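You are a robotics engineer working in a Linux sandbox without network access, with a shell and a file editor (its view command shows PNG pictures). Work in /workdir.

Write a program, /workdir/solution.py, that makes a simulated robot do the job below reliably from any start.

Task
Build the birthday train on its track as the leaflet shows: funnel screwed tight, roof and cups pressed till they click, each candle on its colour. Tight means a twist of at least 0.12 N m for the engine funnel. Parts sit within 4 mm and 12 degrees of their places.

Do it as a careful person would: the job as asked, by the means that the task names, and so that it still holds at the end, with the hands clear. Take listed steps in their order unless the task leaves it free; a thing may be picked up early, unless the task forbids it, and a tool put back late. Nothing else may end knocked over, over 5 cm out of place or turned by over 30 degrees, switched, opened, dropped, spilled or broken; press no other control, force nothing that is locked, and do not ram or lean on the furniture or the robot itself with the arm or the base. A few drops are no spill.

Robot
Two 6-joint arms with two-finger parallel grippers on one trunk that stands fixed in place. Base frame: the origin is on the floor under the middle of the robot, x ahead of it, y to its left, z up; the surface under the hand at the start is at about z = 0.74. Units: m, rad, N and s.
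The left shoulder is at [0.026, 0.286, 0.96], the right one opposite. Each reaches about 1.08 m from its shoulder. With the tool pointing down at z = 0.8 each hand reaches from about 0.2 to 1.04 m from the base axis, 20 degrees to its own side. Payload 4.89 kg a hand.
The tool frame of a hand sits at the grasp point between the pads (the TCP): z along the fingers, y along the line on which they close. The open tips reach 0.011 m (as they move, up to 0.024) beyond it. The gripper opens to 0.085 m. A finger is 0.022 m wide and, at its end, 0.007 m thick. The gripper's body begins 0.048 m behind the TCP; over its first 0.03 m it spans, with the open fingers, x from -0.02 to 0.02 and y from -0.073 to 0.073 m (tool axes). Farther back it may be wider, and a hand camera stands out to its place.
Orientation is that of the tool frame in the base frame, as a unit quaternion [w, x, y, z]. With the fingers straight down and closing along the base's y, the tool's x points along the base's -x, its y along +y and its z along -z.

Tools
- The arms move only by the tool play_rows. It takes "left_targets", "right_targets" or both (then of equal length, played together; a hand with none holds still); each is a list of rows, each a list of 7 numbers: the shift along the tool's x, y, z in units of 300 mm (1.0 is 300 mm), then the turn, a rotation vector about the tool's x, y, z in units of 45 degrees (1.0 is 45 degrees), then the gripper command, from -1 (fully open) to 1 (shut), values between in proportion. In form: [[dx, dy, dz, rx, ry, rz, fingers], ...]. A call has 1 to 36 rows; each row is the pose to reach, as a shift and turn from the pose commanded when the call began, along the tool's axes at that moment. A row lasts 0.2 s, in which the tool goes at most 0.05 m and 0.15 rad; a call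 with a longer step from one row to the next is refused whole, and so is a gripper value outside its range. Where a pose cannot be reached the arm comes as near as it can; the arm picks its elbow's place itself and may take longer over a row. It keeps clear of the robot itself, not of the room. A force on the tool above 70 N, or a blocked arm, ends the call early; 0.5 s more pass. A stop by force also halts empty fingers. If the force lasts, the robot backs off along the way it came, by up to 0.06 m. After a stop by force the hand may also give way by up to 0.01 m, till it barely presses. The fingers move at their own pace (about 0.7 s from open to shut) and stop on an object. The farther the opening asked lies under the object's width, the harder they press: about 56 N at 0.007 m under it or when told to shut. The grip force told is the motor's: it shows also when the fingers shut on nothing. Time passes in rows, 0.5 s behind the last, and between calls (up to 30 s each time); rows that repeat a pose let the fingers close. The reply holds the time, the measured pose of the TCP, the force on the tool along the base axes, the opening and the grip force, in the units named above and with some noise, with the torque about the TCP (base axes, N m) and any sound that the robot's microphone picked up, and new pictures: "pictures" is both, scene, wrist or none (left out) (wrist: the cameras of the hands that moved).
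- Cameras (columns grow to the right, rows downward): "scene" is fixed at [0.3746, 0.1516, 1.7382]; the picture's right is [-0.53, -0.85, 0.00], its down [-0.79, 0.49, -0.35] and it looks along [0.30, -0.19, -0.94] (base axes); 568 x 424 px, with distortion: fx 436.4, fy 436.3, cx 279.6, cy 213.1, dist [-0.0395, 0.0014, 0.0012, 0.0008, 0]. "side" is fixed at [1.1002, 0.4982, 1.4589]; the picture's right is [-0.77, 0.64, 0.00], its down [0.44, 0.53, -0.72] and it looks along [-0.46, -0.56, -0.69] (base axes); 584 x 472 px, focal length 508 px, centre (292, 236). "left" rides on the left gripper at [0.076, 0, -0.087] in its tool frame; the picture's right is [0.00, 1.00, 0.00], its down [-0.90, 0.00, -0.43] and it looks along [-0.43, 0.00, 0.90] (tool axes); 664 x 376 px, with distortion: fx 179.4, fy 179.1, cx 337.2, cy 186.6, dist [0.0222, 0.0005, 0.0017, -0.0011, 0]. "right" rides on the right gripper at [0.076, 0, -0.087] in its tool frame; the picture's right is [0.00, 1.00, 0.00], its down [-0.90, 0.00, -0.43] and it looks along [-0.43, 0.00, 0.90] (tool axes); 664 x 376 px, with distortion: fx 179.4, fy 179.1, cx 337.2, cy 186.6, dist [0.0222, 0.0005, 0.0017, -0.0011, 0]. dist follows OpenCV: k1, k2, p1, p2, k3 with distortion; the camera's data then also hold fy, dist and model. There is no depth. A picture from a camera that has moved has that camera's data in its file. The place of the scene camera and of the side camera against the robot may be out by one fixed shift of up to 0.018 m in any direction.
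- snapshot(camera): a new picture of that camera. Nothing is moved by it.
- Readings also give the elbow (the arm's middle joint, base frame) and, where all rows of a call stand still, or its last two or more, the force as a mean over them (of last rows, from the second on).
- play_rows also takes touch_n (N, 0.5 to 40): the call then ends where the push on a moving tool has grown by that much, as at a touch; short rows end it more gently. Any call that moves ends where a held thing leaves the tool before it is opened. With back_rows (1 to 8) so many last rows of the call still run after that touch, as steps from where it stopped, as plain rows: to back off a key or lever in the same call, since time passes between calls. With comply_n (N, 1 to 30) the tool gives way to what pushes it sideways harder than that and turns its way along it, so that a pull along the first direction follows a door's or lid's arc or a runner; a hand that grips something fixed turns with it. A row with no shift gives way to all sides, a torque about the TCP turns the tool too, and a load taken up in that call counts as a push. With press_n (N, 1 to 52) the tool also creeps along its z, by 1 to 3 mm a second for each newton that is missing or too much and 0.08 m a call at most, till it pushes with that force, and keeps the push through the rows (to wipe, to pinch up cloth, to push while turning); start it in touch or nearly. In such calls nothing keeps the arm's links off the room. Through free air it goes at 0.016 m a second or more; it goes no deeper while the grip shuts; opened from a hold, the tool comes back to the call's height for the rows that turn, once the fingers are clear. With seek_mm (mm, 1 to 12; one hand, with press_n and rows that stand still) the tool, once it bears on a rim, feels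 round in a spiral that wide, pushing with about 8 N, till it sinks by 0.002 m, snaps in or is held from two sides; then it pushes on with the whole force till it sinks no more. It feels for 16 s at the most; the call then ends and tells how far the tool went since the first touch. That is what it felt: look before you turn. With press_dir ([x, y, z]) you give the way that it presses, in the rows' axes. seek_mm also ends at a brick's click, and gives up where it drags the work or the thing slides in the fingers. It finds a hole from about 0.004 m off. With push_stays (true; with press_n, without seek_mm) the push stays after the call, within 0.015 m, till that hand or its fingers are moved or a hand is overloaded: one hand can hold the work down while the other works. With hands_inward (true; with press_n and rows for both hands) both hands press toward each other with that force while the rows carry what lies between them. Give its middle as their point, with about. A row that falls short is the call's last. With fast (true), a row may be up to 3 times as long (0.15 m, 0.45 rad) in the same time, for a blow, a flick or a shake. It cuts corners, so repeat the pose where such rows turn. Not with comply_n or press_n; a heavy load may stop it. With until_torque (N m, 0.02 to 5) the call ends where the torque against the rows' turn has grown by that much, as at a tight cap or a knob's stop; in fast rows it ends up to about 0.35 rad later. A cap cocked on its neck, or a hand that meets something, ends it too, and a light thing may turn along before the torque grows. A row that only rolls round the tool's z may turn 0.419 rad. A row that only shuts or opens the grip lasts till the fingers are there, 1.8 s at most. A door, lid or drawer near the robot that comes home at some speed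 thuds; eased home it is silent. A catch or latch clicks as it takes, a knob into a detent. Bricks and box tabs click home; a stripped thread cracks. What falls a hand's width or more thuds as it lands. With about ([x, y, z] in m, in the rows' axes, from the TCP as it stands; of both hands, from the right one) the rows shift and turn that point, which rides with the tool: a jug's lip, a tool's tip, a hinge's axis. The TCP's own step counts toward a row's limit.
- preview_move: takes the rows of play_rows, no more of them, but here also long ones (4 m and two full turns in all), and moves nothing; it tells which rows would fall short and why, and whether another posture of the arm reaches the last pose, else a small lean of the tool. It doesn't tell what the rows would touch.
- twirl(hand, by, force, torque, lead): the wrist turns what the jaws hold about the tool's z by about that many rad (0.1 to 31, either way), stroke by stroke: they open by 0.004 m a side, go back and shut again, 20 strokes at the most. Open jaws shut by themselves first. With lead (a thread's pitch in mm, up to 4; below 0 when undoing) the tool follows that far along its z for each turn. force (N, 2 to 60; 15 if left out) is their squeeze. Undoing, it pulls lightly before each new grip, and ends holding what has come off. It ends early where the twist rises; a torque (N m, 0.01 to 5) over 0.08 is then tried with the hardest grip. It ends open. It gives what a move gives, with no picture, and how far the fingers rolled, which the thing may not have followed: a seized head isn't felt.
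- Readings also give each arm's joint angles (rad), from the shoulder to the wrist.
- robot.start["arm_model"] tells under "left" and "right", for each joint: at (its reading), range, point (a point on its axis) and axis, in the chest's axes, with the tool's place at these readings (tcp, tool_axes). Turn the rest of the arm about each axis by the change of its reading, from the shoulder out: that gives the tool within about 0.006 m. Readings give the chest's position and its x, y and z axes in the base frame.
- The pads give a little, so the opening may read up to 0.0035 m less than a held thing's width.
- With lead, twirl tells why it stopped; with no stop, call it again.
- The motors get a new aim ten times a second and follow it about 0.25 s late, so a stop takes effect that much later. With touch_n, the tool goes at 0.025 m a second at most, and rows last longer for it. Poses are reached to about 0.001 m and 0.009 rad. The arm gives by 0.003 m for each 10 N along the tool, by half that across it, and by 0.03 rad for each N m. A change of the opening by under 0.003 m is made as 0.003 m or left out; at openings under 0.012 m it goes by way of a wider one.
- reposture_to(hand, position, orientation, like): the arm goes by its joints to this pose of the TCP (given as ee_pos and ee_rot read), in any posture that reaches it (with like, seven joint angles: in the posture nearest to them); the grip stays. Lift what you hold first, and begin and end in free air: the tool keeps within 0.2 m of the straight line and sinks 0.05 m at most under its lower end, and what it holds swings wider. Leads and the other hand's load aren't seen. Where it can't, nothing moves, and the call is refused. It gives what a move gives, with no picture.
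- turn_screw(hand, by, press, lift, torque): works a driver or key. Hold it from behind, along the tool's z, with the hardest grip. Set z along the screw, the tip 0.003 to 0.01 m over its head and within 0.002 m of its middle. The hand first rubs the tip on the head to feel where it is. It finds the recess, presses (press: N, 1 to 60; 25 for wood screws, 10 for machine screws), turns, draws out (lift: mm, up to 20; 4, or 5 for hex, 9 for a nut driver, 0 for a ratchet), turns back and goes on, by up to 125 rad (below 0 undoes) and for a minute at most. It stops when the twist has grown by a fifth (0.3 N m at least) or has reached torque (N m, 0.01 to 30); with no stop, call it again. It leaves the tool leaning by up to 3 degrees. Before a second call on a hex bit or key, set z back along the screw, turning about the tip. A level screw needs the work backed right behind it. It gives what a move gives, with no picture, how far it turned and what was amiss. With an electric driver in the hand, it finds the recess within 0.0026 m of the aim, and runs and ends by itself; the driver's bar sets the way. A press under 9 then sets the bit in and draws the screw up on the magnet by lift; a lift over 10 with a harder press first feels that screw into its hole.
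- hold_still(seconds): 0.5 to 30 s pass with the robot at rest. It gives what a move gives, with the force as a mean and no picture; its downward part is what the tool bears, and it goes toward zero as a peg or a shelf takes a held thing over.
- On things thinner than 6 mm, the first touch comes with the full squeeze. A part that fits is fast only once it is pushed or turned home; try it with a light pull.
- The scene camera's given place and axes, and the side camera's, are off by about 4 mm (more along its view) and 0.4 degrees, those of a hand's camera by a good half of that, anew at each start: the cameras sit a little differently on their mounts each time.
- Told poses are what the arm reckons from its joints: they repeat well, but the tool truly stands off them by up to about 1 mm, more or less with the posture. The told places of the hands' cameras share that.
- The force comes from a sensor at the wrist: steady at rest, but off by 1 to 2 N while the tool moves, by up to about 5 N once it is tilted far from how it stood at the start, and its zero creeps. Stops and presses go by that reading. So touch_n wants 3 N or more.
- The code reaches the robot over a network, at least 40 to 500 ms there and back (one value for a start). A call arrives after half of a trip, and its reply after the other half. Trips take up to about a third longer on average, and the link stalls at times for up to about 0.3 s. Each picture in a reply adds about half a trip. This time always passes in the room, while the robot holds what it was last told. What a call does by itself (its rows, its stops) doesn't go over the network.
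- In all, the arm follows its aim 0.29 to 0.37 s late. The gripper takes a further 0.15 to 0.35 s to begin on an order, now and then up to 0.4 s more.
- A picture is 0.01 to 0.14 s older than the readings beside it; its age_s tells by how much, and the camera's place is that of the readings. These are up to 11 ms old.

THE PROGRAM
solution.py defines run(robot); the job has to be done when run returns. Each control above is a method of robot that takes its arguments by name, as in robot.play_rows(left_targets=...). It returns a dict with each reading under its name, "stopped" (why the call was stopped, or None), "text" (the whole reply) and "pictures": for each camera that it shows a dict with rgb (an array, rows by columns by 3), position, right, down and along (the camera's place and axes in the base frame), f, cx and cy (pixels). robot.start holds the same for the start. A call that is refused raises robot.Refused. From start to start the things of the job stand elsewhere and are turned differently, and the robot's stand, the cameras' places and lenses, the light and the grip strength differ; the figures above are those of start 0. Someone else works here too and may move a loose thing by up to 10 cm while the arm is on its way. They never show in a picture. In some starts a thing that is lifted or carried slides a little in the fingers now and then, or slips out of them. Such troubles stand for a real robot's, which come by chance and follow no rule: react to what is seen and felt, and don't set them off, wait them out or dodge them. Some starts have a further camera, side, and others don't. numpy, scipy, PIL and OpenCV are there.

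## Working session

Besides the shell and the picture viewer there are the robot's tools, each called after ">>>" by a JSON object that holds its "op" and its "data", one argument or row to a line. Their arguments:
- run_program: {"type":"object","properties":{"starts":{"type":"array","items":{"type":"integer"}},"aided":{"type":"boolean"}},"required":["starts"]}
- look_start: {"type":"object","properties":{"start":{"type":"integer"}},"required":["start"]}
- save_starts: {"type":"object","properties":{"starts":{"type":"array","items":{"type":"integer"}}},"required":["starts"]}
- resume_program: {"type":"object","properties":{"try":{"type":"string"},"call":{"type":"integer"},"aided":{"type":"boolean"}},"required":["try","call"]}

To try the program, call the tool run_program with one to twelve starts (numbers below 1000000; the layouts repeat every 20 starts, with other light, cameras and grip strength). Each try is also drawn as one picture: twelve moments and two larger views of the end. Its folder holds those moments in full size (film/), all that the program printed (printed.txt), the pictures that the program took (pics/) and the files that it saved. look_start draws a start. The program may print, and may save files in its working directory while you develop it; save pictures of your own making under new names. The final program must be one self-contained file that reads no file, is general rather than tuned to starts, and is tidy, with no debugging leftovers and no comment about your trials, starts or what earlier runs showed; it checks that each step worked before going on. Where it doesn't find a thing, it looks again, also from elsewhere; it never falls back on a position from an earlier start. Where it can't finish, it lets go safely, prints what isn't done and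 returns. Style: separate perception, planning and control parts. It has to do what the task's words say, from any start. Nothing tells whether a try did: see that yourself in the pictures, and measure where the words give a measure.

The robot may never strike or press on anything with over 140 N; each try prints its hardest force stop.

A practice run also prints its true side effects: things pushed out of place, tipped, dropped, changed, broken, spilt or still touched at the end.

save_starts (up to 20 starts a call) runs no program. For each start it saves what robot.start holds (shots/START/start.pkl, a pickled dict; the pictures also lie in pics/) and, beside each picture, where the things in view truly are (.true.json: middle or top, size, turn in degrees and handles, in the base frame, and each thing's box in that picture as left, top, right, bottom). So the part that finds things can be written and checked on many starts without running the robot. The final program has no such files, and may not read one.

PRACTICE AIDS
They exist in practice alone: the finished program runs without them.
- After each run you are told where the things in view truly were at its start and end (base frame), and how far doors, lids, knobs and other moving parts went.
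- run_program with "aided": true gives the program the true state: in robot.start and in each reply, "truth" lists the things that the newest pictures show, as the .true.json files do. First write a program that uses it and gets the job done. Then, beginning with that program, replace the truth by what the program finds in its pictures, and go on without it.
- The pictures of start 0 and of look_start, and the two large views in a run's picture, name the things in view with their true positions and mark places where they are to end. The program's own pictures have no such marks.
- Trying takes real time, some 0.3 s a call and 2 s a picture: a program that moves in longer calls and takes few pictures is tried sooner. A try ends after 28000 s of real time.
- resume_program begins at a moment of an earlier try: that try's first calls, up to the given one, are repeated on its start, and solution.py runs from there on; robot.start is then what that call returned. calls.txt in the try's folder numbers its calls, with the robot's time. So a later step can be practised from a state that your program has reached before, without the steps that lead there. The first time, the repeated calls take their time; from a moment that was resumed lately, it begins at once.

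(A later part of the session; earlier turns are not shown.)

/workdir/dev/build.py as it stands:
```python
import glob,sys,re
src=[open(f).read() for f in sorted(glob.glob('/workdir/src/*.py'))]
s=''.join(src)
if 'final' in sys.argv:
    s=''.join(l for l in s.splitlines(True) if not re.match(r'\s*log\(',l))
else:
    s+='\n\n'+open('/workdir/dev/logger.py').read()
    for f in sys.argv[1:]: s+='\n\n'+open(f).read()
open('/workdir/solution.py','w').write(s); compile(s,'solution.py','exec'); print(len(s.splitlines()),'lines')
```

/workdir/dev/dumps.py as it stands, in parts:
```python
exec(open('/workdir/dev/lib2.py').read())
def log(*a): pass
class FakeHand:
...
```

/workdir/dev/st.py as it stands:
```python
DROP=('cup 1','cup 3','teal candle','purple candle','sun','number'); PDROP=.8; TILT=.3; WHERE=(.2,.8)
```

```bash
cd /workdir; export OMP_NUM_THREADS=1; sed -i 's/^def log(\*a): pass/def log(*a): pass\ndef heading(T): return np.arctan2(T[1,0],T[0,0])/' dev/dumps.py; (timeout 550 python dev/t4.py fall-v 1 40 17 18 > /tmp/f1.txt 2>&1 &) ; timeout 550 python dev/t4.py plain 0 0 > /tmp/p3.txt 2>&1; cat /tmp/p3.txt; echo; cat /tmp/p2.txt
```

```text
0 3 ['cab ly34p0:20/20', 'number ly8p0:30/30']
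1 1 ['number ly8p0:10/10']
2 27 ['cup 1 ry27p0:10/0>ry27p0:0/0', 'number ry8p0:10/10']
3 1 ['number ly8p0:10/10>ry8p0:0/0']
4 1 ['pink candle ry12p0:10/10', 'number ly8p0:20/20']
5 1 ['number ly8p0:0/0>ry8p0:0/0', 'sun ly8p0:10/10']
6 2 ['cab ly34p0:10/10', 'funnel ly26p0:20/20>ly26p0:0/0', 'roof ly42p1:10/10', 'number ly8p0:10/10>ry8p0:10/10', 'sun lx49p2:20/20']
7 1 ['roof ly42p1:0/0', 'number ly8p0:30/30']
8 2 ['cup 1 ry27p4:10/10', 'pink candle ry12p0:10/10', 'number ly8p0:30/30', 'sun ly8p0:10/10']
9 1 ['number ly8p0:30/30']
10 1 []
11 1 ['number ly8p0:0/0>ry8p0:30/30']
12 1 ['number ry8p0:10/10']
13 1 []
14 2 ['chassis ly10p2:10/10', 'cab ry34p0:10/10', 'boiler ly33p0:10/10', 'roof ly42p1:10/10', 'pink wagon ry47p0:30/30>ry47p0:0/0', 'number ly8p0:10/10>ry8p0:0/0', 'sun lx49p2:30/30']
15 1 ['teal wagon lx56p3:10/10']
16 1 ['number ly8p0:10/10']
17 1 ['boiler lx64p2:10/10>ly33p0:0/0', 'purple wagon ry34p2:10/10', 'number ly8p0:20/20']
18 2 ['cab ly34p0:14/10>ly34p0:0/0', 'funnel ly26p0:10/10>ly26p0:0/0', 'number ry8p0:10/10']
19 1 ['number ly8p0:20/20']

0 3 ['cab ly34p0:20/20', 'number ly8p0:30/30']
1 1 ['number ly8p0:10/10']
2 1 ['number ry8p0:10/10']
3 1 ['number ly8p0:20/20']
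4 1 ['pink candle ry12p0:10/10', 'number ly8p0:30/30']
5 1 ['number ly8p0:0/0>ry8p0:0/0', 'sun ly8p0:10/10']
6 2 ['cab ly34p0:10/10', 'funnel ly26p0:20/20>ly26p0:0/0', 'roof ly42p1:10/10', 'number ly8p0:50/50>rx48p2:20/20', 'sun lx49p2:20/20']
7 1 ['number ly8p0:30/30']
8 1 ['pink candle ry12p0:10/10', 'number ly8p0:30/30', 'sun ly8p0:10/10']
9 1 ['number ly8p0:30/30']
10 1 []
11 1 ['number ly8p0:0/0>ry8p0:30/30']
12 1 ['number ry8p0:10/10']
13 1 []
14 2 ['chassis ly10p2:10/10', 'cab ry34p0:10/10', 'boiler ly33p0:10/10', 'roof ly42p0:10/10', 'pink wagon ry47p0:30/30>ry47p0:0/0', 'number lx48p4:20/20>ry8p0:30/30', 'sun lx49p2:30/30']
15 1 ['teal wagon ly34p2:10/10']
16 1 ['number ly8p0:10/10']
17 1 ['boiler lx64p2:10/10>ly33p0:0/0', 'purple wagon ry34p2:10/10', 'number ly8p0:20/20']
18 2 ['cab ly34p0:14/10>ly34p0:0/0', 'funnel ly26p0:10/10>ly26p0:0/0', 'number ry8p0:10/10']
19 1 ['number ly8p0:20/20']
```

```bash
cd /workdir; cat src/g_control.py; cat src/b_shapes.py
```

```text
# =============================================================================
# Control: one hand
# =============================================================================

CLEAR_Z = TABLE_Z + 0.14
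MOST_ROWS = 36


def tool_of(reading, side):
    w, x, y, z = reading[f"{side}_ee_rot"]
    return pose(reading[f"{side}_ee_pos"], Rotation.from_quat([x, y, z, w]).as_matrix())


def camera_of(picture):
    u, _, vt = np.linalg.svd(np.column_stack([picture["right"], picture["down"], picture["along"]]))
    return pose(picture["position"], u @ vt)


class Link:
    """The connection to the robot, its newest readings, and whether a click was heard."""

    def __init__(self, robot):
        self.robot, self.reading, self.clicked = robot, robot.start, False

    def call(self, name, **arguments):
        try:
            self.reading = getattr(self.robot, name)(**arguments)
        except self.robot.Refused as refusal:
            raise Setback(f"the robot refused {name}: {refusal}") from refusal
        self.clicked |= bool(re.search("heard.*(snap|click)", self.reading["text"]))
        return self.reading


class Hand:
    """One arm with its gripper and camera."""
    known = True

    def __init__(self, link, side):
        start = link.reading
        self.link, self.side = link, side
        self.arm = Arm(start["arm_model"][side], pose(start["chest position"], np.array(start["chest axes"]).T))
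        self.mount = inverse(self.pose) @ camera_of(start["pictures"][side])
        self.told_mount = self.mount[:3, :3]
        self.home = self.arm.tool_pose((0.42, np.copysign(0.52, self.arm.base[1]), TABLE_Z + 0.33))
        self.asked_gap, self.load = FULL_GAP, None

    @property
    def pose(self):
        return tool_of(self.link.reading, self.side)

    @property
    def gap(self):
        return self.link.reading[f"{self.side}_finger_gap"]

    @property
    def force(self):
        return np.array(self.link.reading[f"{self.side}_force"])

    @property
    def spread(self):
        """The widest that the fingers are or are about to be."""
        return max(self.gap, self.asked_gap)

    @property
    def shape(self):
        return hand_shape(round(self.spread / MM))

    @property
    def is_gripping(self):
        return self.gap > self.asked_gap + 2 * MM

    def over(self, part, tool, room=0.02):
        """The tool pose over `tool` at which the fingertips are clear of a part."""
        return self.arm.within_reach(backed(tool, highest(part.solid, part.pose) + room - lowest(self.shape, tool)))

    def is_above(self, T):
        return abs(T[2, 1]) < 0.8 and is_within(self.pose, backed(T, self.pose[2, 3] - T[2, 3]), 0.025, 12 * DEG)

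    def play(self, poses, **options):
        """Go through tool poses in one call; tells why it stopped early, if it did."""
        steps = inverse(self.pose) @ np.array(poses)
        fingers = float(np.clip(1 - 2 * self.asked_gap / FULL_GAP, -1, 1))
        rows = [[*(T[:3, 3] / 0.3).tolist(), *(rotvec_of(T) / (45 * DEG)).tolist(), fingers] for T in steps]
        stopped = self.link.call("play_rows", **{f"{self.side}_targets": rows}, **options)["stopped"]
        if self.load and not self.is_gripping:
            raise Setback(f"the {self.load.name} slipped out of the fingers")
        return stopped

    def follow(self, corners, look=False):
        """Go from corner to corner through free air; may end with a picture, which it returns."""
        fast = self.load is None
        rows, last = [], self.pose
        for corner in corners:
            across = np.linalg.norm((corner - last)[:2, 3]) > 0.03 or not is_within(last, corner, np.inf, 0.3)
            limits = (0.09, 0.3) if fast and across else (0.045, 0.135)
            if not is_within(last, corner, 0.2 * MM, 0.1 * DEG):
                rows += thinned([last] + self.arm.between(last, corner, 6 * MM), *limits)
                rows += rows[-1:]
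                last = corner
        rows += [rows[-1] if rows else last] * (look or not rows)
        while rows:
            chunk = list(itertools.takewhile(lambda T: is_within(self.pose, T, np.inf, 2.6), rows[:MOST_ROWS]))
            rows = rows[len(chunk):]
            stopped = self.play(chunk, fast=fast, pictures="wrist" if look and not rows else "none")
            if stopped:
                raise Setback(f"the {self.side} hand was stopped: {stopped}")
        return self.view() if look else None

    def rise(self):
        self.follow([self.arm.within_reach(raised(self.pose, max(CLEAR_Z + 5 * MM - self.pose[2, 3], 0)))])

    def move(self, goal):
        """A short move, corrected until the hand stands at the goal."""
        for _ in range(2):
            if not is_within(self.pose, goal, 0.4 * MM, 0.3 * DEG):
                self.follow([goal])

    def feel(self, goal, step, force):
        """Move straight until the goal or a touch; tells whether something was touched."""
        rows = line(self.pose, goal, step)
        return any(self.play(rows[k:k + MOST_ROWS], touch_n=force) for k in range(0, len(rows), MOST_ROWS))

    def press(self, force, direction=-UP, shift=None, **options):
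        """Push with a force for a moment, and then on while the tool is shifted."""
        rows = [self.pose] * 5 + ([] if shift is None else line(self.pose, shifted(self.pose, shift), 0.01))
        self.play(rows, press_n=force, press_dir=(unit(direction) @ self.pose[:3, :3]).tolist(), **options)

    def twirl(self, angle, lead, torque):
        """Turn a part on its thread; tells how far the fingers rolled, and whether the torque was reached."""
        text = self.link.call("twirl", hand=self.side, by=angle, force=20, torque=torque, lead=lead)["text"]
        self.asked_gap = self.gap
        rolled = re.search(r"fingers rolled: (-?[\d.]+)", text)
        return float(rolled[1]) if rolled else 0.0, "torque asked" in text

    def set_gap(self, gap):
        if abs(gap - self.asked_gap) > 0.5 * MM:
            self.asked_gap = gap
            self.play([self.pose])

    def view(self):
        picture = self.link.reading["pictures"][self.side]
        tool = pose(self.pose[:3, 3], camera_of(picture)[:3, :3] @ self.told_mount.T)
        view = View(picture, tool @ self.mount, [(finger_shapes(round(self.gap / MM)), tool)])
        if self.load:
            view.blockers.append((self.load.solid, self.load.pose))
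        return view

    def facing(self, target, direction, roll, distance, angle=10 * DEG):
        """The tool pose from which the camera sees a point, `angle` off the tool's axis toward the fingers."""
        T = self.arm.tool_pose(target - 0.1 * direction, direction, roll)
        sight = self.mount[:3, 3] + distance * np.array([-np.sin(angle), 0, np.cos(angle)])
        return self.arm.tool_pose(target - T[:3, :3] @ sight, direction, self.arm.slack_and_roll(T)[1])


def is_within(A, B, distance, angle):
    return np.linalg.norm((A - B)[:3, 3]) <= distance and (A[:3, :3] * B[:3, :3]).sum() >= 1 + 2 * np.cos(angle)


def thinned(path, distance, angle):
    """The fewest poses of a dense path (its start left out) whose steps keep within limits."""
    kept = [path[0]]
    for T, following in zip(path[1:], path[2:]):
        if not is_within(kept[-1], following, distance, angle):
            kept.append(T)
    return kept[1:] + path[-1:]


# Every part has its origin at the bottom, with x toward the rear of the train.

def running_gear(half_length, axles, colour):
    """Wheels, the eye in front and the pin behind."""
    end = half_length + 12
    tongue = np.vstack([arc((-end, 0), 7.4, 90, 270, 9), [(-half_length, -7.4), (-half_length, 7.4)]])
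    pieces = [prism(tongue, 15.3, 20.7, "wood", smooth=True),
              lathe([(3.9, 15.3), (3.9, 20.7)], HOLE, (-end, 0), sides=16),
              box(half_length, end + 6.9, -6.8, 6.8, 8, 13.5, "wood"),
              lathe([(3, 13.5), (3, 25.4), (1.7, 26.9)], "wood", (end, 0), sides=12)]
    for x, s in itertools.product(axles, (-1, 1)):
        rim = [(9.7, s * 18.9), (10.4, s * 19.7), (10.4, s * 22.7), (9.7, s * 23.5)]
        pieces += [lathe(rim, colour, (x, 10.5), "y", 16),
                   lathe([(3, s * 17), (3, s * 24.5)], "wood", (x, 10.5), "y", 8)]
    return pieces


def wagon_pieces(colour):
    return [box(-28, 28, -17, 17, 8, 28, colour),
            lathe([(9.2, 17), (9.2, 28)], HOLE)] + running_gear(28, (-16, 16), "white")


def chassis_pieces():
    return [box(-49.7, 49.7, -16.7, 16.7, 8.8, 21.7, "black"),
            square_post([(5.1, 21.7), (5.1, 49.6), (3.6, 51.6)], "wood", -22),
            lathe([(3, 51.6), (3, 61.4)], "steel", (-22, 0), sides=12),
            square_post([(5.1, 21.7), (5.1, 59.3), (3.6, 61.3)], "wood", 32),
            lathe([(3, 61.3), (3, 67), (2.2, 68)], "wood", (32, 0), sides=12),
            ] + running_gear(50, (-34, 0, 34), "red")


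def boiler_pieces():
    barrel = np.vstack([arc((0, 15.15), 16.45, -67, 67, 9), arc((0, 15.15), 16.45, 113, 247, 9)])
    return [prism(barrel, -27.7, 34.7, "red", "x", True),
            square_post([(5.3, 0), (5.3, 30.3)], HOLE),
            lathe([(5.45, 30.3), (5.45, 34.8), (2.45, 37.8)], "brass", (24, 0), sides=16),
            lathe([(7.8, -29.8), (7.8, -27.7)], "brass", (0, 15.15), "x", 16)]


def cab_pieces():
    window = rounded_rectangle(-8.1, 8.1, 18.4, 34.8, 2.5)
    return [prism(rounded_rectangle(-16.9, 16.9, -16.9, 16.9, 1.5), 0, 40.1, "blue", smooth=True),
            square_post([(5.35, 0), (5.35, 40.1)], HOLE),
            ] + [prism(window, s * 16, s * 17, "cream", axis, True) for axis in "xy" for s in (-1, 1)]


def roof_pieces():
    return [prism(rounded_rectangle(-21, 21, -21, 21, 1.5), 0, 8, "red", smooth=True),
            square_post([(20.5, 8), (13.5, 15)], "red"),
            lathe([(3.4, 0), (3.4, 7.5)], HOLE, sides=12)]


def funnel_pieces():
    return [lathe([(8.85, 0), (8.85, 12.4)], "black"),
            lathe([(8.85, 12.4), (12.7, 21.5), (12.7, 29.25)], "black")]


def cup_pieces():
    return [lathe([(7.75, 0), (8.75, 1), (8.75, 10.8)], "brass"),
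            lathe([(13.5, 10.8), (13.5, 18.65)], "brass"),
            lathe([(6.7, 3), (6.7, 18.65)], HOLE), lathe([(6.7, 18.3), (7.05, 18.65)], HOLE)]


def candle_pieces(colour):
    return [lathe([(5.1, 0), (5.9, 0.8), (5.9, 63.6), (1.5, 70)], colour, sides=16)]


def sun_pieces():
    middle = (0, 66.3)
    tips, dips = arc(middle, 25.6, 90, 450, 11), arc(middle, 18.8, 72, 432, 11)
    outlines = [rectangle(-9.85, 9.85, 0, 60)] + [[middle, dips[k], tips[k], dips[k + 1]] for k in range(10)]
    return [prism(outline, -3.8, 3.8, "orange", "y") for outline in outlines]


def number_pieces():
    outlines = [rectangle(-9.65, 9.65, 0, 30), rectangle(-0.9, 9.65, 30, 92), rectangle(-28.85, 18.6, 44.55, 54),
                [(-28.85, 54), (-18.1, 54), (-0.9, 79.8), (-0.9, 92), (-4, 92)]]
    return [prism(outline, -3.7, 3.7, "green", "y") for outline in outlines]


TRACK_SLOTS = [(110.8, 54.9, 11), (300.7, 54.9, 11)]
CANDLE_HOLES = [(x, 0, 5) for x in (-63, -21, 21, 63)]
FIGURE_HOLES = [(x, 0, 5) for x in (-35, 35)]


def track_pieces():
    """The origin is under the buffer's pin."""
    strips = [(-37.45, -24.6, "wood"), (-24.6, -17.1, "groove"), (-17.1, 17.1, "wood"),
              (17.1, 24.6, "groove"), (24.6, 69.8, "wood")]
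    return [box(-14, 462, y0, y1, 0, 13.95, material) for y0, y1, material in strips] + [
        box(-14, 462, 39.8, 69.8, 13.95, 25, "maple"),
        box(-11.6, 6.5, -9.75, 9.75, 13.95, 25, "red"),
        lathe([(3, 25), (3, 36.6), (1.7, 38.1)], "wood", sides=12),
    ] + [box(x - 10.3, x + 10.3, y - 4.3, y + 4.3, z, 25, HOLE) for x, y, z in TRACK_SLOTS]


def candle_rack_pieces():
    return [prism(rounded_rectangle(-84.6, 84.6, -21.9, 21.9, 3), 0, 23, "wood", smooth=True)] + [
        lathe([(6.85, z), (6.85, 23)], HOLE, (x, y), sides=16) for x, y, z in CANDLE_HOLES]


def figure_rack_pieces():
    return [prism(rounded_rectangle(-64.8, 64.8, -17.9, 17.9, 3), 0, 23.2, "wood", smooth=True)] + [
        box(x - 11, x + 11, -4.5, 4.5, z, 23.2, HOLE) for x, _, z in FIGURE_HOLES]


LEAFLET_LEAN = turn([-30.4 * DEG, 0, 0])
LEAFLET_WAGONS = [(321, 41), (347, 41), (373, 41), (399, 41)]
LEAFLET_FIGURES = [(143, 68), (199, 62)]


def on_leaflet(outline, behind=0.0):
    return ring(outline, behind, "y") @ LEAFLET_LEAN.T


def print_pieces():
    """The two large pictures of the finished train, by which the leaflet is found."""
    outlines = rectangle(263.3, 418.5, 28.9, 64.6), [(99, 42), (243, 22), (251, 45), (108, 64)]
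    return [Piece([on_leaflet(outline, -0.2), on_leaflet(outline)], "print") for outline in outlines]


def leaflet_pieces():
    """The sheet and the room that its stand takes behind it."""
    sheet = rectangle(-4, 438, 0, 313)
    return [Piece([on_leaflet(sheet), on_leaflet(sheet, 15)], "paper"),
            prism([(3, 0), (190, 0), (110, 182)], 0, 434, "paper", "x")]


@dataclass(frozen=True)
class Grip:
    """The pads close along `axis` on a point of a part; their tips pass it by `depth` (mm)."""
    point: tuple
    axis: str
    width: float
    depth: float
    penalty: float = 0.0


class Kind:
    """What all things of one sort share; `turns` is the order of their symmetry about z."""

    def __init__(self, pieces, colour, turns=1, grips=(), falls=(), coupling=0):
        self.coupling = coupling * MM
        self.solid, self.colour, self.turns, self.grips = Solid(pieces), colour, turns, grips
        coloured = np.vstack([piece.rings.reshape(-1, 3) for piece in pieces if piece.material == colour])
        self.heart = (coloured.min(0) + coloured.max(0)) / 2
        self.symmetries = [pose(rotation=turn_z(2 * np.pi * k / turns)) for k in range(turns)]
        self.facings = [np.eye(4)] + [pose(rotation=turn_z(np.pi))] * (turns == 1)
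        self.rests = [np.eye(4)] + [self.solid.resting_on(down) for down in falls]

    def settled(self, T, tolerance=3 * MM):
        """A pose that is nearly one of the rests on the table, made exactly so; any other is left as it is."""
        ups = [(T @ twin)[:3, :3] @ rest[2, :3] for twin in self.symmetries for rest in self.rests]
        up = max(ups, key=lambda up: up[2])
        level = nudged(T, np.r_[0, 0, 0, np.cross(up, UP)], apply(T, self.solid.centre))
        height = lowest(self.solid, level) - TABLE_Z
        return raised(level, -height) if up[2] > np.cos(9 * DEG) and abs(height) < tolerance else T


ROUND = 24
THIN = 10 * MM
SIDES, ENDS, TOP = [(0, 1, 0), (0, -1, 0)], [(1, 0, 0), (-1, 0, 0)], [(0, 0, 1)]
WAGON_COLOURS = ("pink", "teal", "yellow", "purple")

TRACK = Kind(track_pieces(), "wood")
LEAFLET = Kind(leaflet_pieces(), "paper")
LEAFLET_PRINTS = Solid(print_pieces())
CANDLE_RACK = Kind(candle_rack_pieces(), "wood", 2)
FIGURE_RACK = Kind(figure_rack_pieces(), "wood", 2)
CHASSIS_GRIPS = [Grip((0, 0, 15), "y", 47, 5)] + [
    Grip(post, axis, 10.2, 8, 2) for post in ((-22, 0, 38), (32, 0, 46)) for axis in "xy"]
BOILER_GRIPS = [Grip((3, 0, 15), "y", 33, 7), Grip((2.7, 0, 15), "x", 64, 7, 1.5)] + [
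    Grip((x, 0, 15), "y", 33, 7, 2) for x in (-17, 24)]
WAGON_GRIPS = [Grip((0, 0, 15), "y", 47, 5), Grip((0, 0, 25), "y", 34, 2, 2)] + [
    Grip((0, y, z), "x", 56, 2, 3) for y in (-15, 15) for z in (11, 25)]
CAB_GRIPS = [Grip((0, 0, 28), "y", 34, 9), Grip((0, 0, 15), "y", 34, 6, 1.5)]
ROOF_GRIPS = [Grip((0, 0, 5), "y", 42, 2.5), Grip((0, 0, 5), "y", 42, 0.8, 1)]
FUNNEL_GRIPS = [Grip((0, 0, 25), "y", 25.6, 6), Grip((0, 0, 6), "y", 17.7, 4, 2)]
CUP_GRIPS = [Grip((0, 0, 15), "y", 27, 2), Grip((0, 0, 5), "y", 17.5, 3, 2)]
CANDLE_GRIPS = [Grip((0, 0, 52), "y", 12, 8)]
SUN_GRIPS = [Grip((0, 0, 70), "y", 8, 8), Grip((0, 0, 66), "x", 48.7, 11, 1.5), Grip((0, 0, 45), "y", 8, 5, 3)] + [
    Grip((0, 1.3, z), "x", 19.7, 2, 4) for z in (12, 30)] + [Grip((0, 1.3, z), "x", 48.7, 2, 8) for z in (58.4, 74.2)]
NUMBER_GRIPS = [Grip((2, 0, 74), "y", 8, 8), Grip((-5.1, 0, 49), "x", 47.5, 7, 2.5)] + [
    Grip((x, 0, z), "y", 8, 4, 3) for x, z in ((-15, 54), (4, 52))] + [
    Grip((x, y, z), "x", width, 2, 4) for x, z, width in ((0, 15, 19.3), (-5.1, 49, 47.5)) for y in (-1.3, 1.3)]

CHASSIS = Kind(chassis_pieces(), "black", 1, CHASSIS_GRIPS, SIDES, 62)
BOILER = Kind(boiler_pieces(), "red", 1, BOILER_GRIPS, SIDES + ENDS + TOP)
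CAB = Kind(cab_pieces(), "blue", 4, CAB_GRIPS, ENDS[:1] + TOP)
ROOF = Kind(roof_pieces(), "red", 4, ROOF_GRIPS, ENDS[:1] + TOP)
FUNNEL = Kind(funnel_pieces(), "black", ROUND, FUNNEL_GRIPS, ENDS[:1] + TOP)
CUP = Kind(cup_pieces(), "brass", ROUND, CUP_GRIPS, [(1, 0, 0), (1, 0, 0.4)] + TOP)
SUN = Kind(sun_pieces(), "orange", 2, SUN_GRIPS, SIDES[:1])
NUMBER = Kind(number_pieces(), "green", 1, NUMBER_GRIPS, SIDES)
WAGONS = {colour: Kind(wagon_pieces(colour), colour, 1, WAGON_GRIPS, SIDES + TOP, 40) for colour in WAGON_COLOURS}
CANDLES = {colour: Kind(candle_pieces(colour), colour, ROUND, CANDLE_GRIPS, ENDS[:1]) for colour in WAGON_COLOURS}
```

```bash
cd /workdir; sleep 200; cat /tmp/f1.txt; ps aux | grep t4.py | head
```

```text
0 9 number 1 [-0.127 -0.039] [0.832 0.191 0.744] 122 ['drag0(-219 -19)', 'lx48p8:40/50', 'ry8p0:0/0'] 5.9
1 0 sun 1 [-0.131 -0.063] [0.786 0.262 0.744] 15 ['lx20p8:40/50', 'ly8p0:0/0'] 6.2
2 15 number 1 [-0.063 -0.06 ] [0.766 0.183 0.744] 31 ['lx19p4:0/0', 'lx48p8:50/40', 'ry8p0:0/0'] 8.9
3 2 sun 1 [-0.205 -0.204] [0.687 0.258 0.744] 17 ['lx49p12:50/40'] 2.8
4 13 number 2 [ 0.033 -0.091] [0.765 0.28  0.744] 52 ['lx48p6:0/0', 'lx48p8:50/40', 'ry8p0:0/0'] 8.4
5 1 sun 1 [ 0.019 -0.093] [0.731 0.237 0.744] -1 ['lx20p8:30/60', 'ly8p0:0/0'] 5.7
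8 12 number 1 [-0.073 -0.153] [0.769 0.168 0.744] 17 ['lx19p4:0/0', 'lx48p8:40/50', 'ry8p0:0/0'] 8.5
9 9 sun 1 [-0.126 -0.088] [0.783 0.19  0.744] -80 ['lx20p8:40/50', 'ly8p0:0/0'] 4.8
10 5 number 1 [ 0.094 -0.045] [0.874 0.034 0.744] 28 ['lx19p8:20/20', 'lx48p8:50/40', 'ry8p0:0/0'] 8.2
11 19 sun 1 [ 0.009 -0.027] [0.866 0.214 0.744] 8 ['drag0(41 155)', 'lx49p12:50/40'] 5.2
12 4 number 1 [-0.094 -0.056] [0.875 0.291 0.744] -116 ['drag0(-198 26)', 'lx48p8:50/40', 'ry8p0:10/10'] 5.9
13 5 sun 1 [ 0.02  -0.051] [0.869 0.109 0.744] 171 ['lx20p4:0/0', 'lx49p12:50/40'] 9.2
14 5 number 1 [ 0.163 -0.031] [ 0.887 -0.035  0.744] 2 ['drag10(-41 287)', 'lx48p8:50/40', 'ry8p0:0/0'] 6.0
15 15 sun 1 [-0.069 -0.058] [0.768 0.189 0.744] 165 ['lx20p8:40/50', 'ry8p0:0/0'] 6.0
16 0 number 2 [-0.055  0.025] [0.884 0.2   0.744] -6 ['lx48p6:0/0', 'lx48p8:40/50', 'ry8p0:0/0'] 8.5
17 10 sun 1 [-0.042 -0.006] [0.856 0.211 0.744] 75 ['lx20p4:0/0', 'lx49p12:50/40'] 7.6
19 3 sun 1 [-0.076  0.019] [0.873 0.094 0.744] -40 ['lx49p6:0/0', 'lx49p12:50/40'] 8.1
25 7 sun 1 [ 0.075 -0.04 ] [0.869 0.064 0.744] -14 ['drag0(4 9)', 'drag0(1 10)', 'drag0(1 10)', 'drag10(129 260)', 'drag10(-3 -120)', 'drag10(-6 -8)', '!!loop'] 13.8
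26 11 number 1 [ 0.01  -0.107] [0.813 0.267 0.744] -11 ['lx19p4:0/0', 'lx48p8:40/50', 'ry8p0:0/0'] 9.5
28 8 number 1 [-0.087 -0.007] [0.928 0.215 0.744] 13 ['drag0(4 -40)', 'lx19p8:40/40', 'lx48p8:50/40', 'ry8p0:10/10'] 12.4
29 17 sun 1 [-0.07  -0.139] [0.79  0.306 0.744] 21 ['drag0(-229 -178)', 'lx49p12:50/40'] 6.5
31 9 sun 1 [-0.133  0.001] [0.872 0.198 0.744] 142 ['lx49p6:0/0', 'lx49p12:50/40'] 8.5
32 13 number 1 [ 0.054 -0.074] [0.782 0.258 0.744] 123 ['lx19p4:0/0', 'lx48p8:50/40', 'ry8p0:0/0'] 8.5
33 5 sun 1 [ 0.009 -0.032] [0.888 0.12  0.744] 156 ['lx20p8:50/40', 'ly8p0:0/0'] 5.9
37 8 sun 1 [-0.06  -0.006] [0.929 0.187 0.744] -160 ['drag0(-2 10)', 'drag0(2 -10)', 'drag0(-2 10)', 'drag0(2 -10)', 'drag0(-2 10)', 'drag0(2 -10)', '!!loop'] 8.8
39 3 sun 1 [-0.049  0.032] [0.887 0.069 0.744] -177 ['lx20p4:0/0', 'lx49p12:50/40'] 8.6
('number', np.int64(1)) n 9 ok 9 transfers 3.1 cpu 8.2 max 12.4
('number', np.int64(2)) n 2 ok 2 transfers 3.0 cpu 8.5 max 8.5
('sun', np.int64(1)) n 15 ok 13 transfers 2.6 cpu 7.2 max 13.8
agent     9254  0.0  0.0   4320  2640 ?        S    08:25   0:00 grep t4.py
```

```bash
cd /workdir; cat dev/drops.py dev/resume.py; ls runs | tail -30; ls runs/027_start70 | head -80; grep -n "slip\|Setback" runs/027_start70/printed.txt | head -20
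```

```text
# practice only: let parts fall on the way, to exercise the recovery
_rng=np.random.default_rng(); _dropped=set(); _deliver=Builder.deliver
def _deliver2(s,tr):
    step,hand=tr.step,tr.hand; part=step.part
    if part.name.split()[-1] in DROP or part.name in DROP:
      if part not in _dropped and step.base and _rng.random()<PDROP:
        _dropped.add(part); goal=raised(tr.place.tool,tr.place.lift)
        cs=hand.arm.route(hand.pose,goal,hand.spread,s.crew.obstacles(hand),hand.load); path=[]; last=hand.pose
        for c in cs: path+=hand.arm.between(last,c,.01); last=c
        T=path[int(len(path)*_rng.uniform(*WHERE))]
        for k in range(40):
            d=unit(T[:3,2]+_rng.normal(0,TILT,3)*(1,1,0)); U=hand.arm.tool_pose(T[:3,3]+(0,0,.002*k),d,hand.arm.slack_and_roll(T)[1])
            if d[2]<-.5 and s.crew.is_clear(hand,U): T=U; break
        s.crew.bring(hand,T); print('DROP',part.name,_f(part.middle,1,3),'up %.2f'%part.pose[2,2])
        part.put(part.pose); hand.load=None; hand.set_gap(min(hand.gap+.02,.085))
        raise Setback(f'practice drop of the {part.name}')
    return _deliver(s,tr)
Builder.deliver=_deliver2
_co=Builder.carry_out
def _wt(s):
    for step in s.steps:
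        log("begin", s)
        if not step.done:
            try: persist(functools.partial(s.carry_out, step), functools.partial(s.recover, step))
            except Setback:
                print('Giving up on',step.part.name); s.let_go()
                if step.part.kind.coupling or step.part.kind is CUP: raise
    raise Setback('end of practice')
Builder.work_through=_wt
ATTEMPTS=4
def _bi3(b,robot):
    st=pickle.load(open(STATE,'rb')); CALLS[0]=int(STATE.split('state')[-1][:-4]); LAST['b']=b
    b.link,b.world=Link(robot),World(); b.crew=Crew.__new__(Crew); b.crew.world=b.world; b.crew.hands=[]
    for side,(arm,mount,told,home,gap) in zip(('left','right'),st['hands']):
        h=Hand.__new__(Hand); h.link,h.side,h.mount,h.told_mount,h.home,h.asked_gap,h.load=b.link,side,mount,told,home,gap,None
        h.arm=Arm.__new__(Arm); h.arm.__dict__.update(arm); b.crew.hands.append(h)
    b.scout=Scout(b.crew,b.world); b.planner=Planner(b.world,b.crew.hands); N={t.name:t for t in b.world.things}; built={}
    for n,(base,local,_,firm,bt) in st['world'].items():
        t=N[n]; t.base,t.local,t.firm=N.get(base),local,firm; built[n]=bt
    steps=steps_of(b.world,*st['orders'])
    for s,d in zip(steps,st.get('done') or [built[s.part.name] for s in steps]): s.done=s.seated=bool(d)
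    b.steps,b.taken_from=[],None; b.prepare=lambda:steps
Builder.__init__=_bi3
023_start46
024_start46
025_start52
025_start53
025_start54
025_start55
026_start56
026_start57
026_start58
026_start59
026_start60
026_start61
026_start62
026_start63
026_start64
026_start65
026_start66
026_start67
027_start68
027_start69
027_start70
027_start71
027_start72
027_start73
027_start74
027_start75
027_start76
027_start77
027_start78
027_start79
calls.txt
d000_leaf_22.pkl
d001_pick_25.pkl
d002_inhand_31.pkl
d003_target_31.pkl
d004_placed_36.pkl
d005_pick_38.pkl
d006_inhand_44.pkl
d007_target_44.pkl
d008_placed_49.pkl
d009_pick_51.pkl
d010_anyhow_63.pkl
d011_pick_66.pkl
d012_inhand_71.pkl
d013_placed_76.pkl
d014_anyhow_81.pkl
d015_pick_84.pkl
d016_inhand_89.pkl
d017_placed_94.pkl
d018_anyhow_99.pkl
d019_pick_101.pkl
d020_inhand_107.pkl
d021_target_107.pkl
d022_placed_112.pkl
d023_pick_114.pkl
d024_pick_116.pkl
d025_inhand_122.pkl
d026_target_122.pkl
d027_pick_131.pkl
d028_inhand_137.pkl
d029_target_137.pkl
d030_placed_142.pkl
d031_pick_152.pkl
d032_inhand_158.pkl
d033_target_158.pkl
d034_placed_162.pkl
d035_pick_165.pkl
d036_inhand_171.pkl
d037_target_171.pkl
d038_placed_175.pkl
d039_pick_177.pkl
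d040_inhand_183.pkl
d041_target_183.pkl
d042_placed_188.pkl
d043_pick_191.pkl
d044_inhand_197.pkl
d045_target_197.pkl
d046_placed_202.pkl
d047_pick_204.pkl
d048_inhand_210.pkl
d049_target_210.pkl
d050_placed_218.pkl
d051_pick_230.pkl
d052_inhand_236.pkl
d053_target_236.pkl
d054_placed_241.pkl
d055_pick_253.pkl
d056_inhand_259.pkl
d057_target_259.pkl
d058_placed_264.pkl
d059_pick_276.pkl
d060_inhand_282.pkl
d061_target_282.pkl
d062_placed_287.pkl
d063_pick_298.pkl
d064_inhand_304.pkl
d065_target_304.pkl
d066_placed_309.pkl
d067_pick_311.pkl
d068_inhand_317.pkl
d069_target_317.pkl
d070_placed_322.pkl
d071_pick_324.pkl
d072_inhand_330.pkl
d073_target_330.pkl
d074_placed_335.pkl
d075_pick_337.pkl
d076_inhand_343.pkl
d077_target_343.pkl
d078_placed_348.pkl
1:Setback: the boiler slipped out of the fingers
2:Setback: the number slipped out of the fingers
3:Setback: no grasp brings the number to its place
4:Setback: no grasp brings the number to its place
5:Setback: no grasp brings the number to its place
6:Setback: no grasp brings the number to its place
7:Setback: no grasp brings the number to its place
8:Setback: no grasp brings the number to its place
9:Setback: no grasp brings the number to its place
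```

```bash
cd /workdir; echo "STATE='/workdir/runs/027_start70/state348.pkl'" > dev/st.py; python dev/build.py dev/st.py dev/resume.py
```

```text
2478 lines
```

>>> {"op": "resume_program", "data": {
  "try": "027_start70",
  "call": 348
}}

```text
start 70: the program ran to its end; ended at 1044 s after 52 calls; force stops 0; side effects: none; picture: runs/028_start70/film.png
truly, at the start (base frame, m): train track middle [0.746, 0.017, 0.759], turned -90.0 degrees; engine chassis middle [0.623, 0.122, 0.774], turned -94.0 degrees; engine boiler middle [0.773, 0.32, 0.758], turned 52.0 degrees; engine cab middle [0.759, 0.427, 0.76], turned -11.0 degrees; train wagon middle [0.497, -0.333, 0.754], turned 34.0 degrees; birthday candle middle [0.684, -0.314, 0.78], turned -101.0 degrees; train wagon middle [0.445, 0.134, 0.754], turned -91.0 degrees; birthday candle middle [0.602, -0.299, 0.78], turned -101.0 degrees; train wagon middle [0.587, -0.038, 0.754], turned -55.0 degrees; birthday candle middle [0.726, -0.322, 0.78], turned -101.0 degrees; train wagon middle [0.439, 0.019, 0.754], turned -75.0 degrees; birthday candle middle [0.643, -0.306, 0.78], turned -101.0 degrees; sun figure middle [0.909, 0.366, 0.791], turned -119.0 degrees; number figure middle [0.878, 0.309, 0.791], turned -119.0 degrees; engine funnel middle [0.52, 0.411, 0.754], turned -121.0 degrees; cab roof middle [0.504, 0.276, 0.747], turned -32.0 degrees
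truly, at the end (base frame, m): train track middle [0.746, 0.017, 0.759], turned -90.0 degrees; engine chassis middle [0.731, 0.181, 0.785], turned -89.0 degrees; engine boiler middle [0.731, 0.199, 0.791], turned -89.0 degrees; engine cab middle [0.731, 0.148, 0.793], turned 1.0 degrees; train wagon middle [0.731, 0.078, 0.765], turned -90.0 degrees; birthday candle middle [0.731, 0.078, 0.807], turned -75.0 degrees; train wagon middle [0.73, -0.003, 0.765], turned -89.0 degrees; birthday candle middle [0.73, -0.003, 0.807], turned -74.0 degrees; train wagon middle [0.73, -0.082, 0.765], turned -90.0 degrees; birthday candle middle [0.729, -0.082, 0.807], turned -90.0 degrees; train wagon middle [0.73, -0.161, 0.765], turned -90.0 degrees; birthday candle middle [0.73, -0.161, 0.807], turned -90.0 degrees; sun figure middle [0.785, 0.13, 0.797], turned 90.0 degrees; number figure middle [0.785, -0.055, 0.797], turned -90.0 degrees; engine funnel middle [0.73, 0.202, 0.817], turned -156.0 degrees; cab roof middle [0.731, 0.148, 0.821], turned 1.0 degrees
Setback: the number slipped out of the fingers
Done: the train is built
```

```bash
cd /workdir; cut -c1-220 runs/028_start70/log.txt | head -80
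```

```text
  t 900.4 cpu 1 call 348
-- number seen True m0.86 *m0.87(0.13 0.23 -0.14)(-0.02 -0.06 -0.31) m0.54 (0.875 0.305 0.745)
  grip left y tilt 0 gap 8.2 F (-0.8 0.3 -0.1) N 48.6 
Setback: the number slipped out of the fingers
  SETBACK call 356 t 916.2 [('left', 'number', '(0.842 0.076 0.881)', 0.0, 0), ('right', None, '(0.419 -0.520 1.070)', 0.0204, 0.02)] stopped in row 6 (left hand): the held thing left the tool; the commanded pose is now 
    spot (0.870 0.190 0.772) 0.153
    spot (0.932 0.178 0.743) 0.022
    spot (0.860 0.188 0.776) 0.283
  anyhow number 5 1.84/0.89 up1.00 1.74/0.89 up1.00 1.08/0.42 up-1.00 1.04/0.34 up1.00 0.97/0.36 up-1.00 (0.859 0.187 0.786) cpu 19
-- number seen True *m0.90(1.13 -0.22 -0.13)(0.02 -0.41 1.39) m0.90 m0.59 (0.859 0.182 0.740)
  grip left y tilt 0 gap 8.2 F (-0.6 0.5 0.4) N 48.6 
  inhand *m0.83(0.10 0.42 -0.02)(-0.50 0.03 0.16) gap 8.2
  target True m0.67(0.69 0.01 -0.01)(0.00 -0.00 -0.01)
  felt (0.18 0.15 -0.36)(-0.16 -0.03 -0.11) F (-0.4 -0.3 0.4) M [0.0, -0.14, -0.01] gap 8.2 stopped in row 15 (left hand): touch
  placed number m0.93  (-0.34 -0.58 0.39)(0.41 -0.46 0.02) 
  t 988.7 cpu 21 call 380
-- sun seen True m0.95 *m0.95(0.61 2.04 -0.01)(-0.03 -0.02 1.55) (0.909 0.367 0.745)
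  grip left y tilt 0 gap 8.2 F (-0.2 0.1 0.1) N 48.7 
  inhand *m0.72(0.14 0.22 0.10)(-0.07 0.02 0.12) gap 8.2
  target True m0.70(-0.30 0.24 -0.23)(-0.03 -0.00 0.09)
  felt (0.15 -0.61 0.36)(-0.14 0.28 -0.26) F (0.1 0.4 0.1) M [-0.04, -0.06, 0.01] gap 8.2 stopped in row 15 (left hand): touch
  placed sun m0.97  (-0.54 0.41 0.35)(0.98 1.31 -0.61) 
  final chassis m0.76  (-0.01 0.81 -0.51)(0.66 -0.62 0.69) (62.4 1.2)
  final pink wagon m0.67  (-0.74 0.81 -0.37)(0.15 -0.33 -0.49) (163.3 0.8)
  final teal wagon m0.72  (0.99 0.05 -0.42)(0.46 0.56 0.62) (244.8 0.2)
  final yellow wagon m0.79  (0.36 -0.35 -0.36)(0.57 -0.66 0.25) (324.5 -0.2)
  final purple wagon m0.71  (-1.56 -0.71 -0.17)(0.45 0.10 -0.16) (402.4 -0.6)
  final pink candle m0.76  (0.08 -0.28 1.26)(0.18 -0.18 0.13) 
  final teal candle m0.85  (-0.45 -0.55 0.72)(0.47 0.47 0.30) 
  final yellow candle m0.69  (0.30 -0.52 0.54)(0.09 0.64 1.29) 
  final purple candle m0.83  (-0.16 0.09 0.42)(0.07 0.26 0.39) 
  final number m0.59  (1.07 -0.51 -0.74)(0.30 -0.25 -0.38) 
  final sun m0.94  (0.33 0.09 -0.70)(0.36 0.07 0.09) 
  t 1032.3 cpu 33 call 399
Done: the train is built
```

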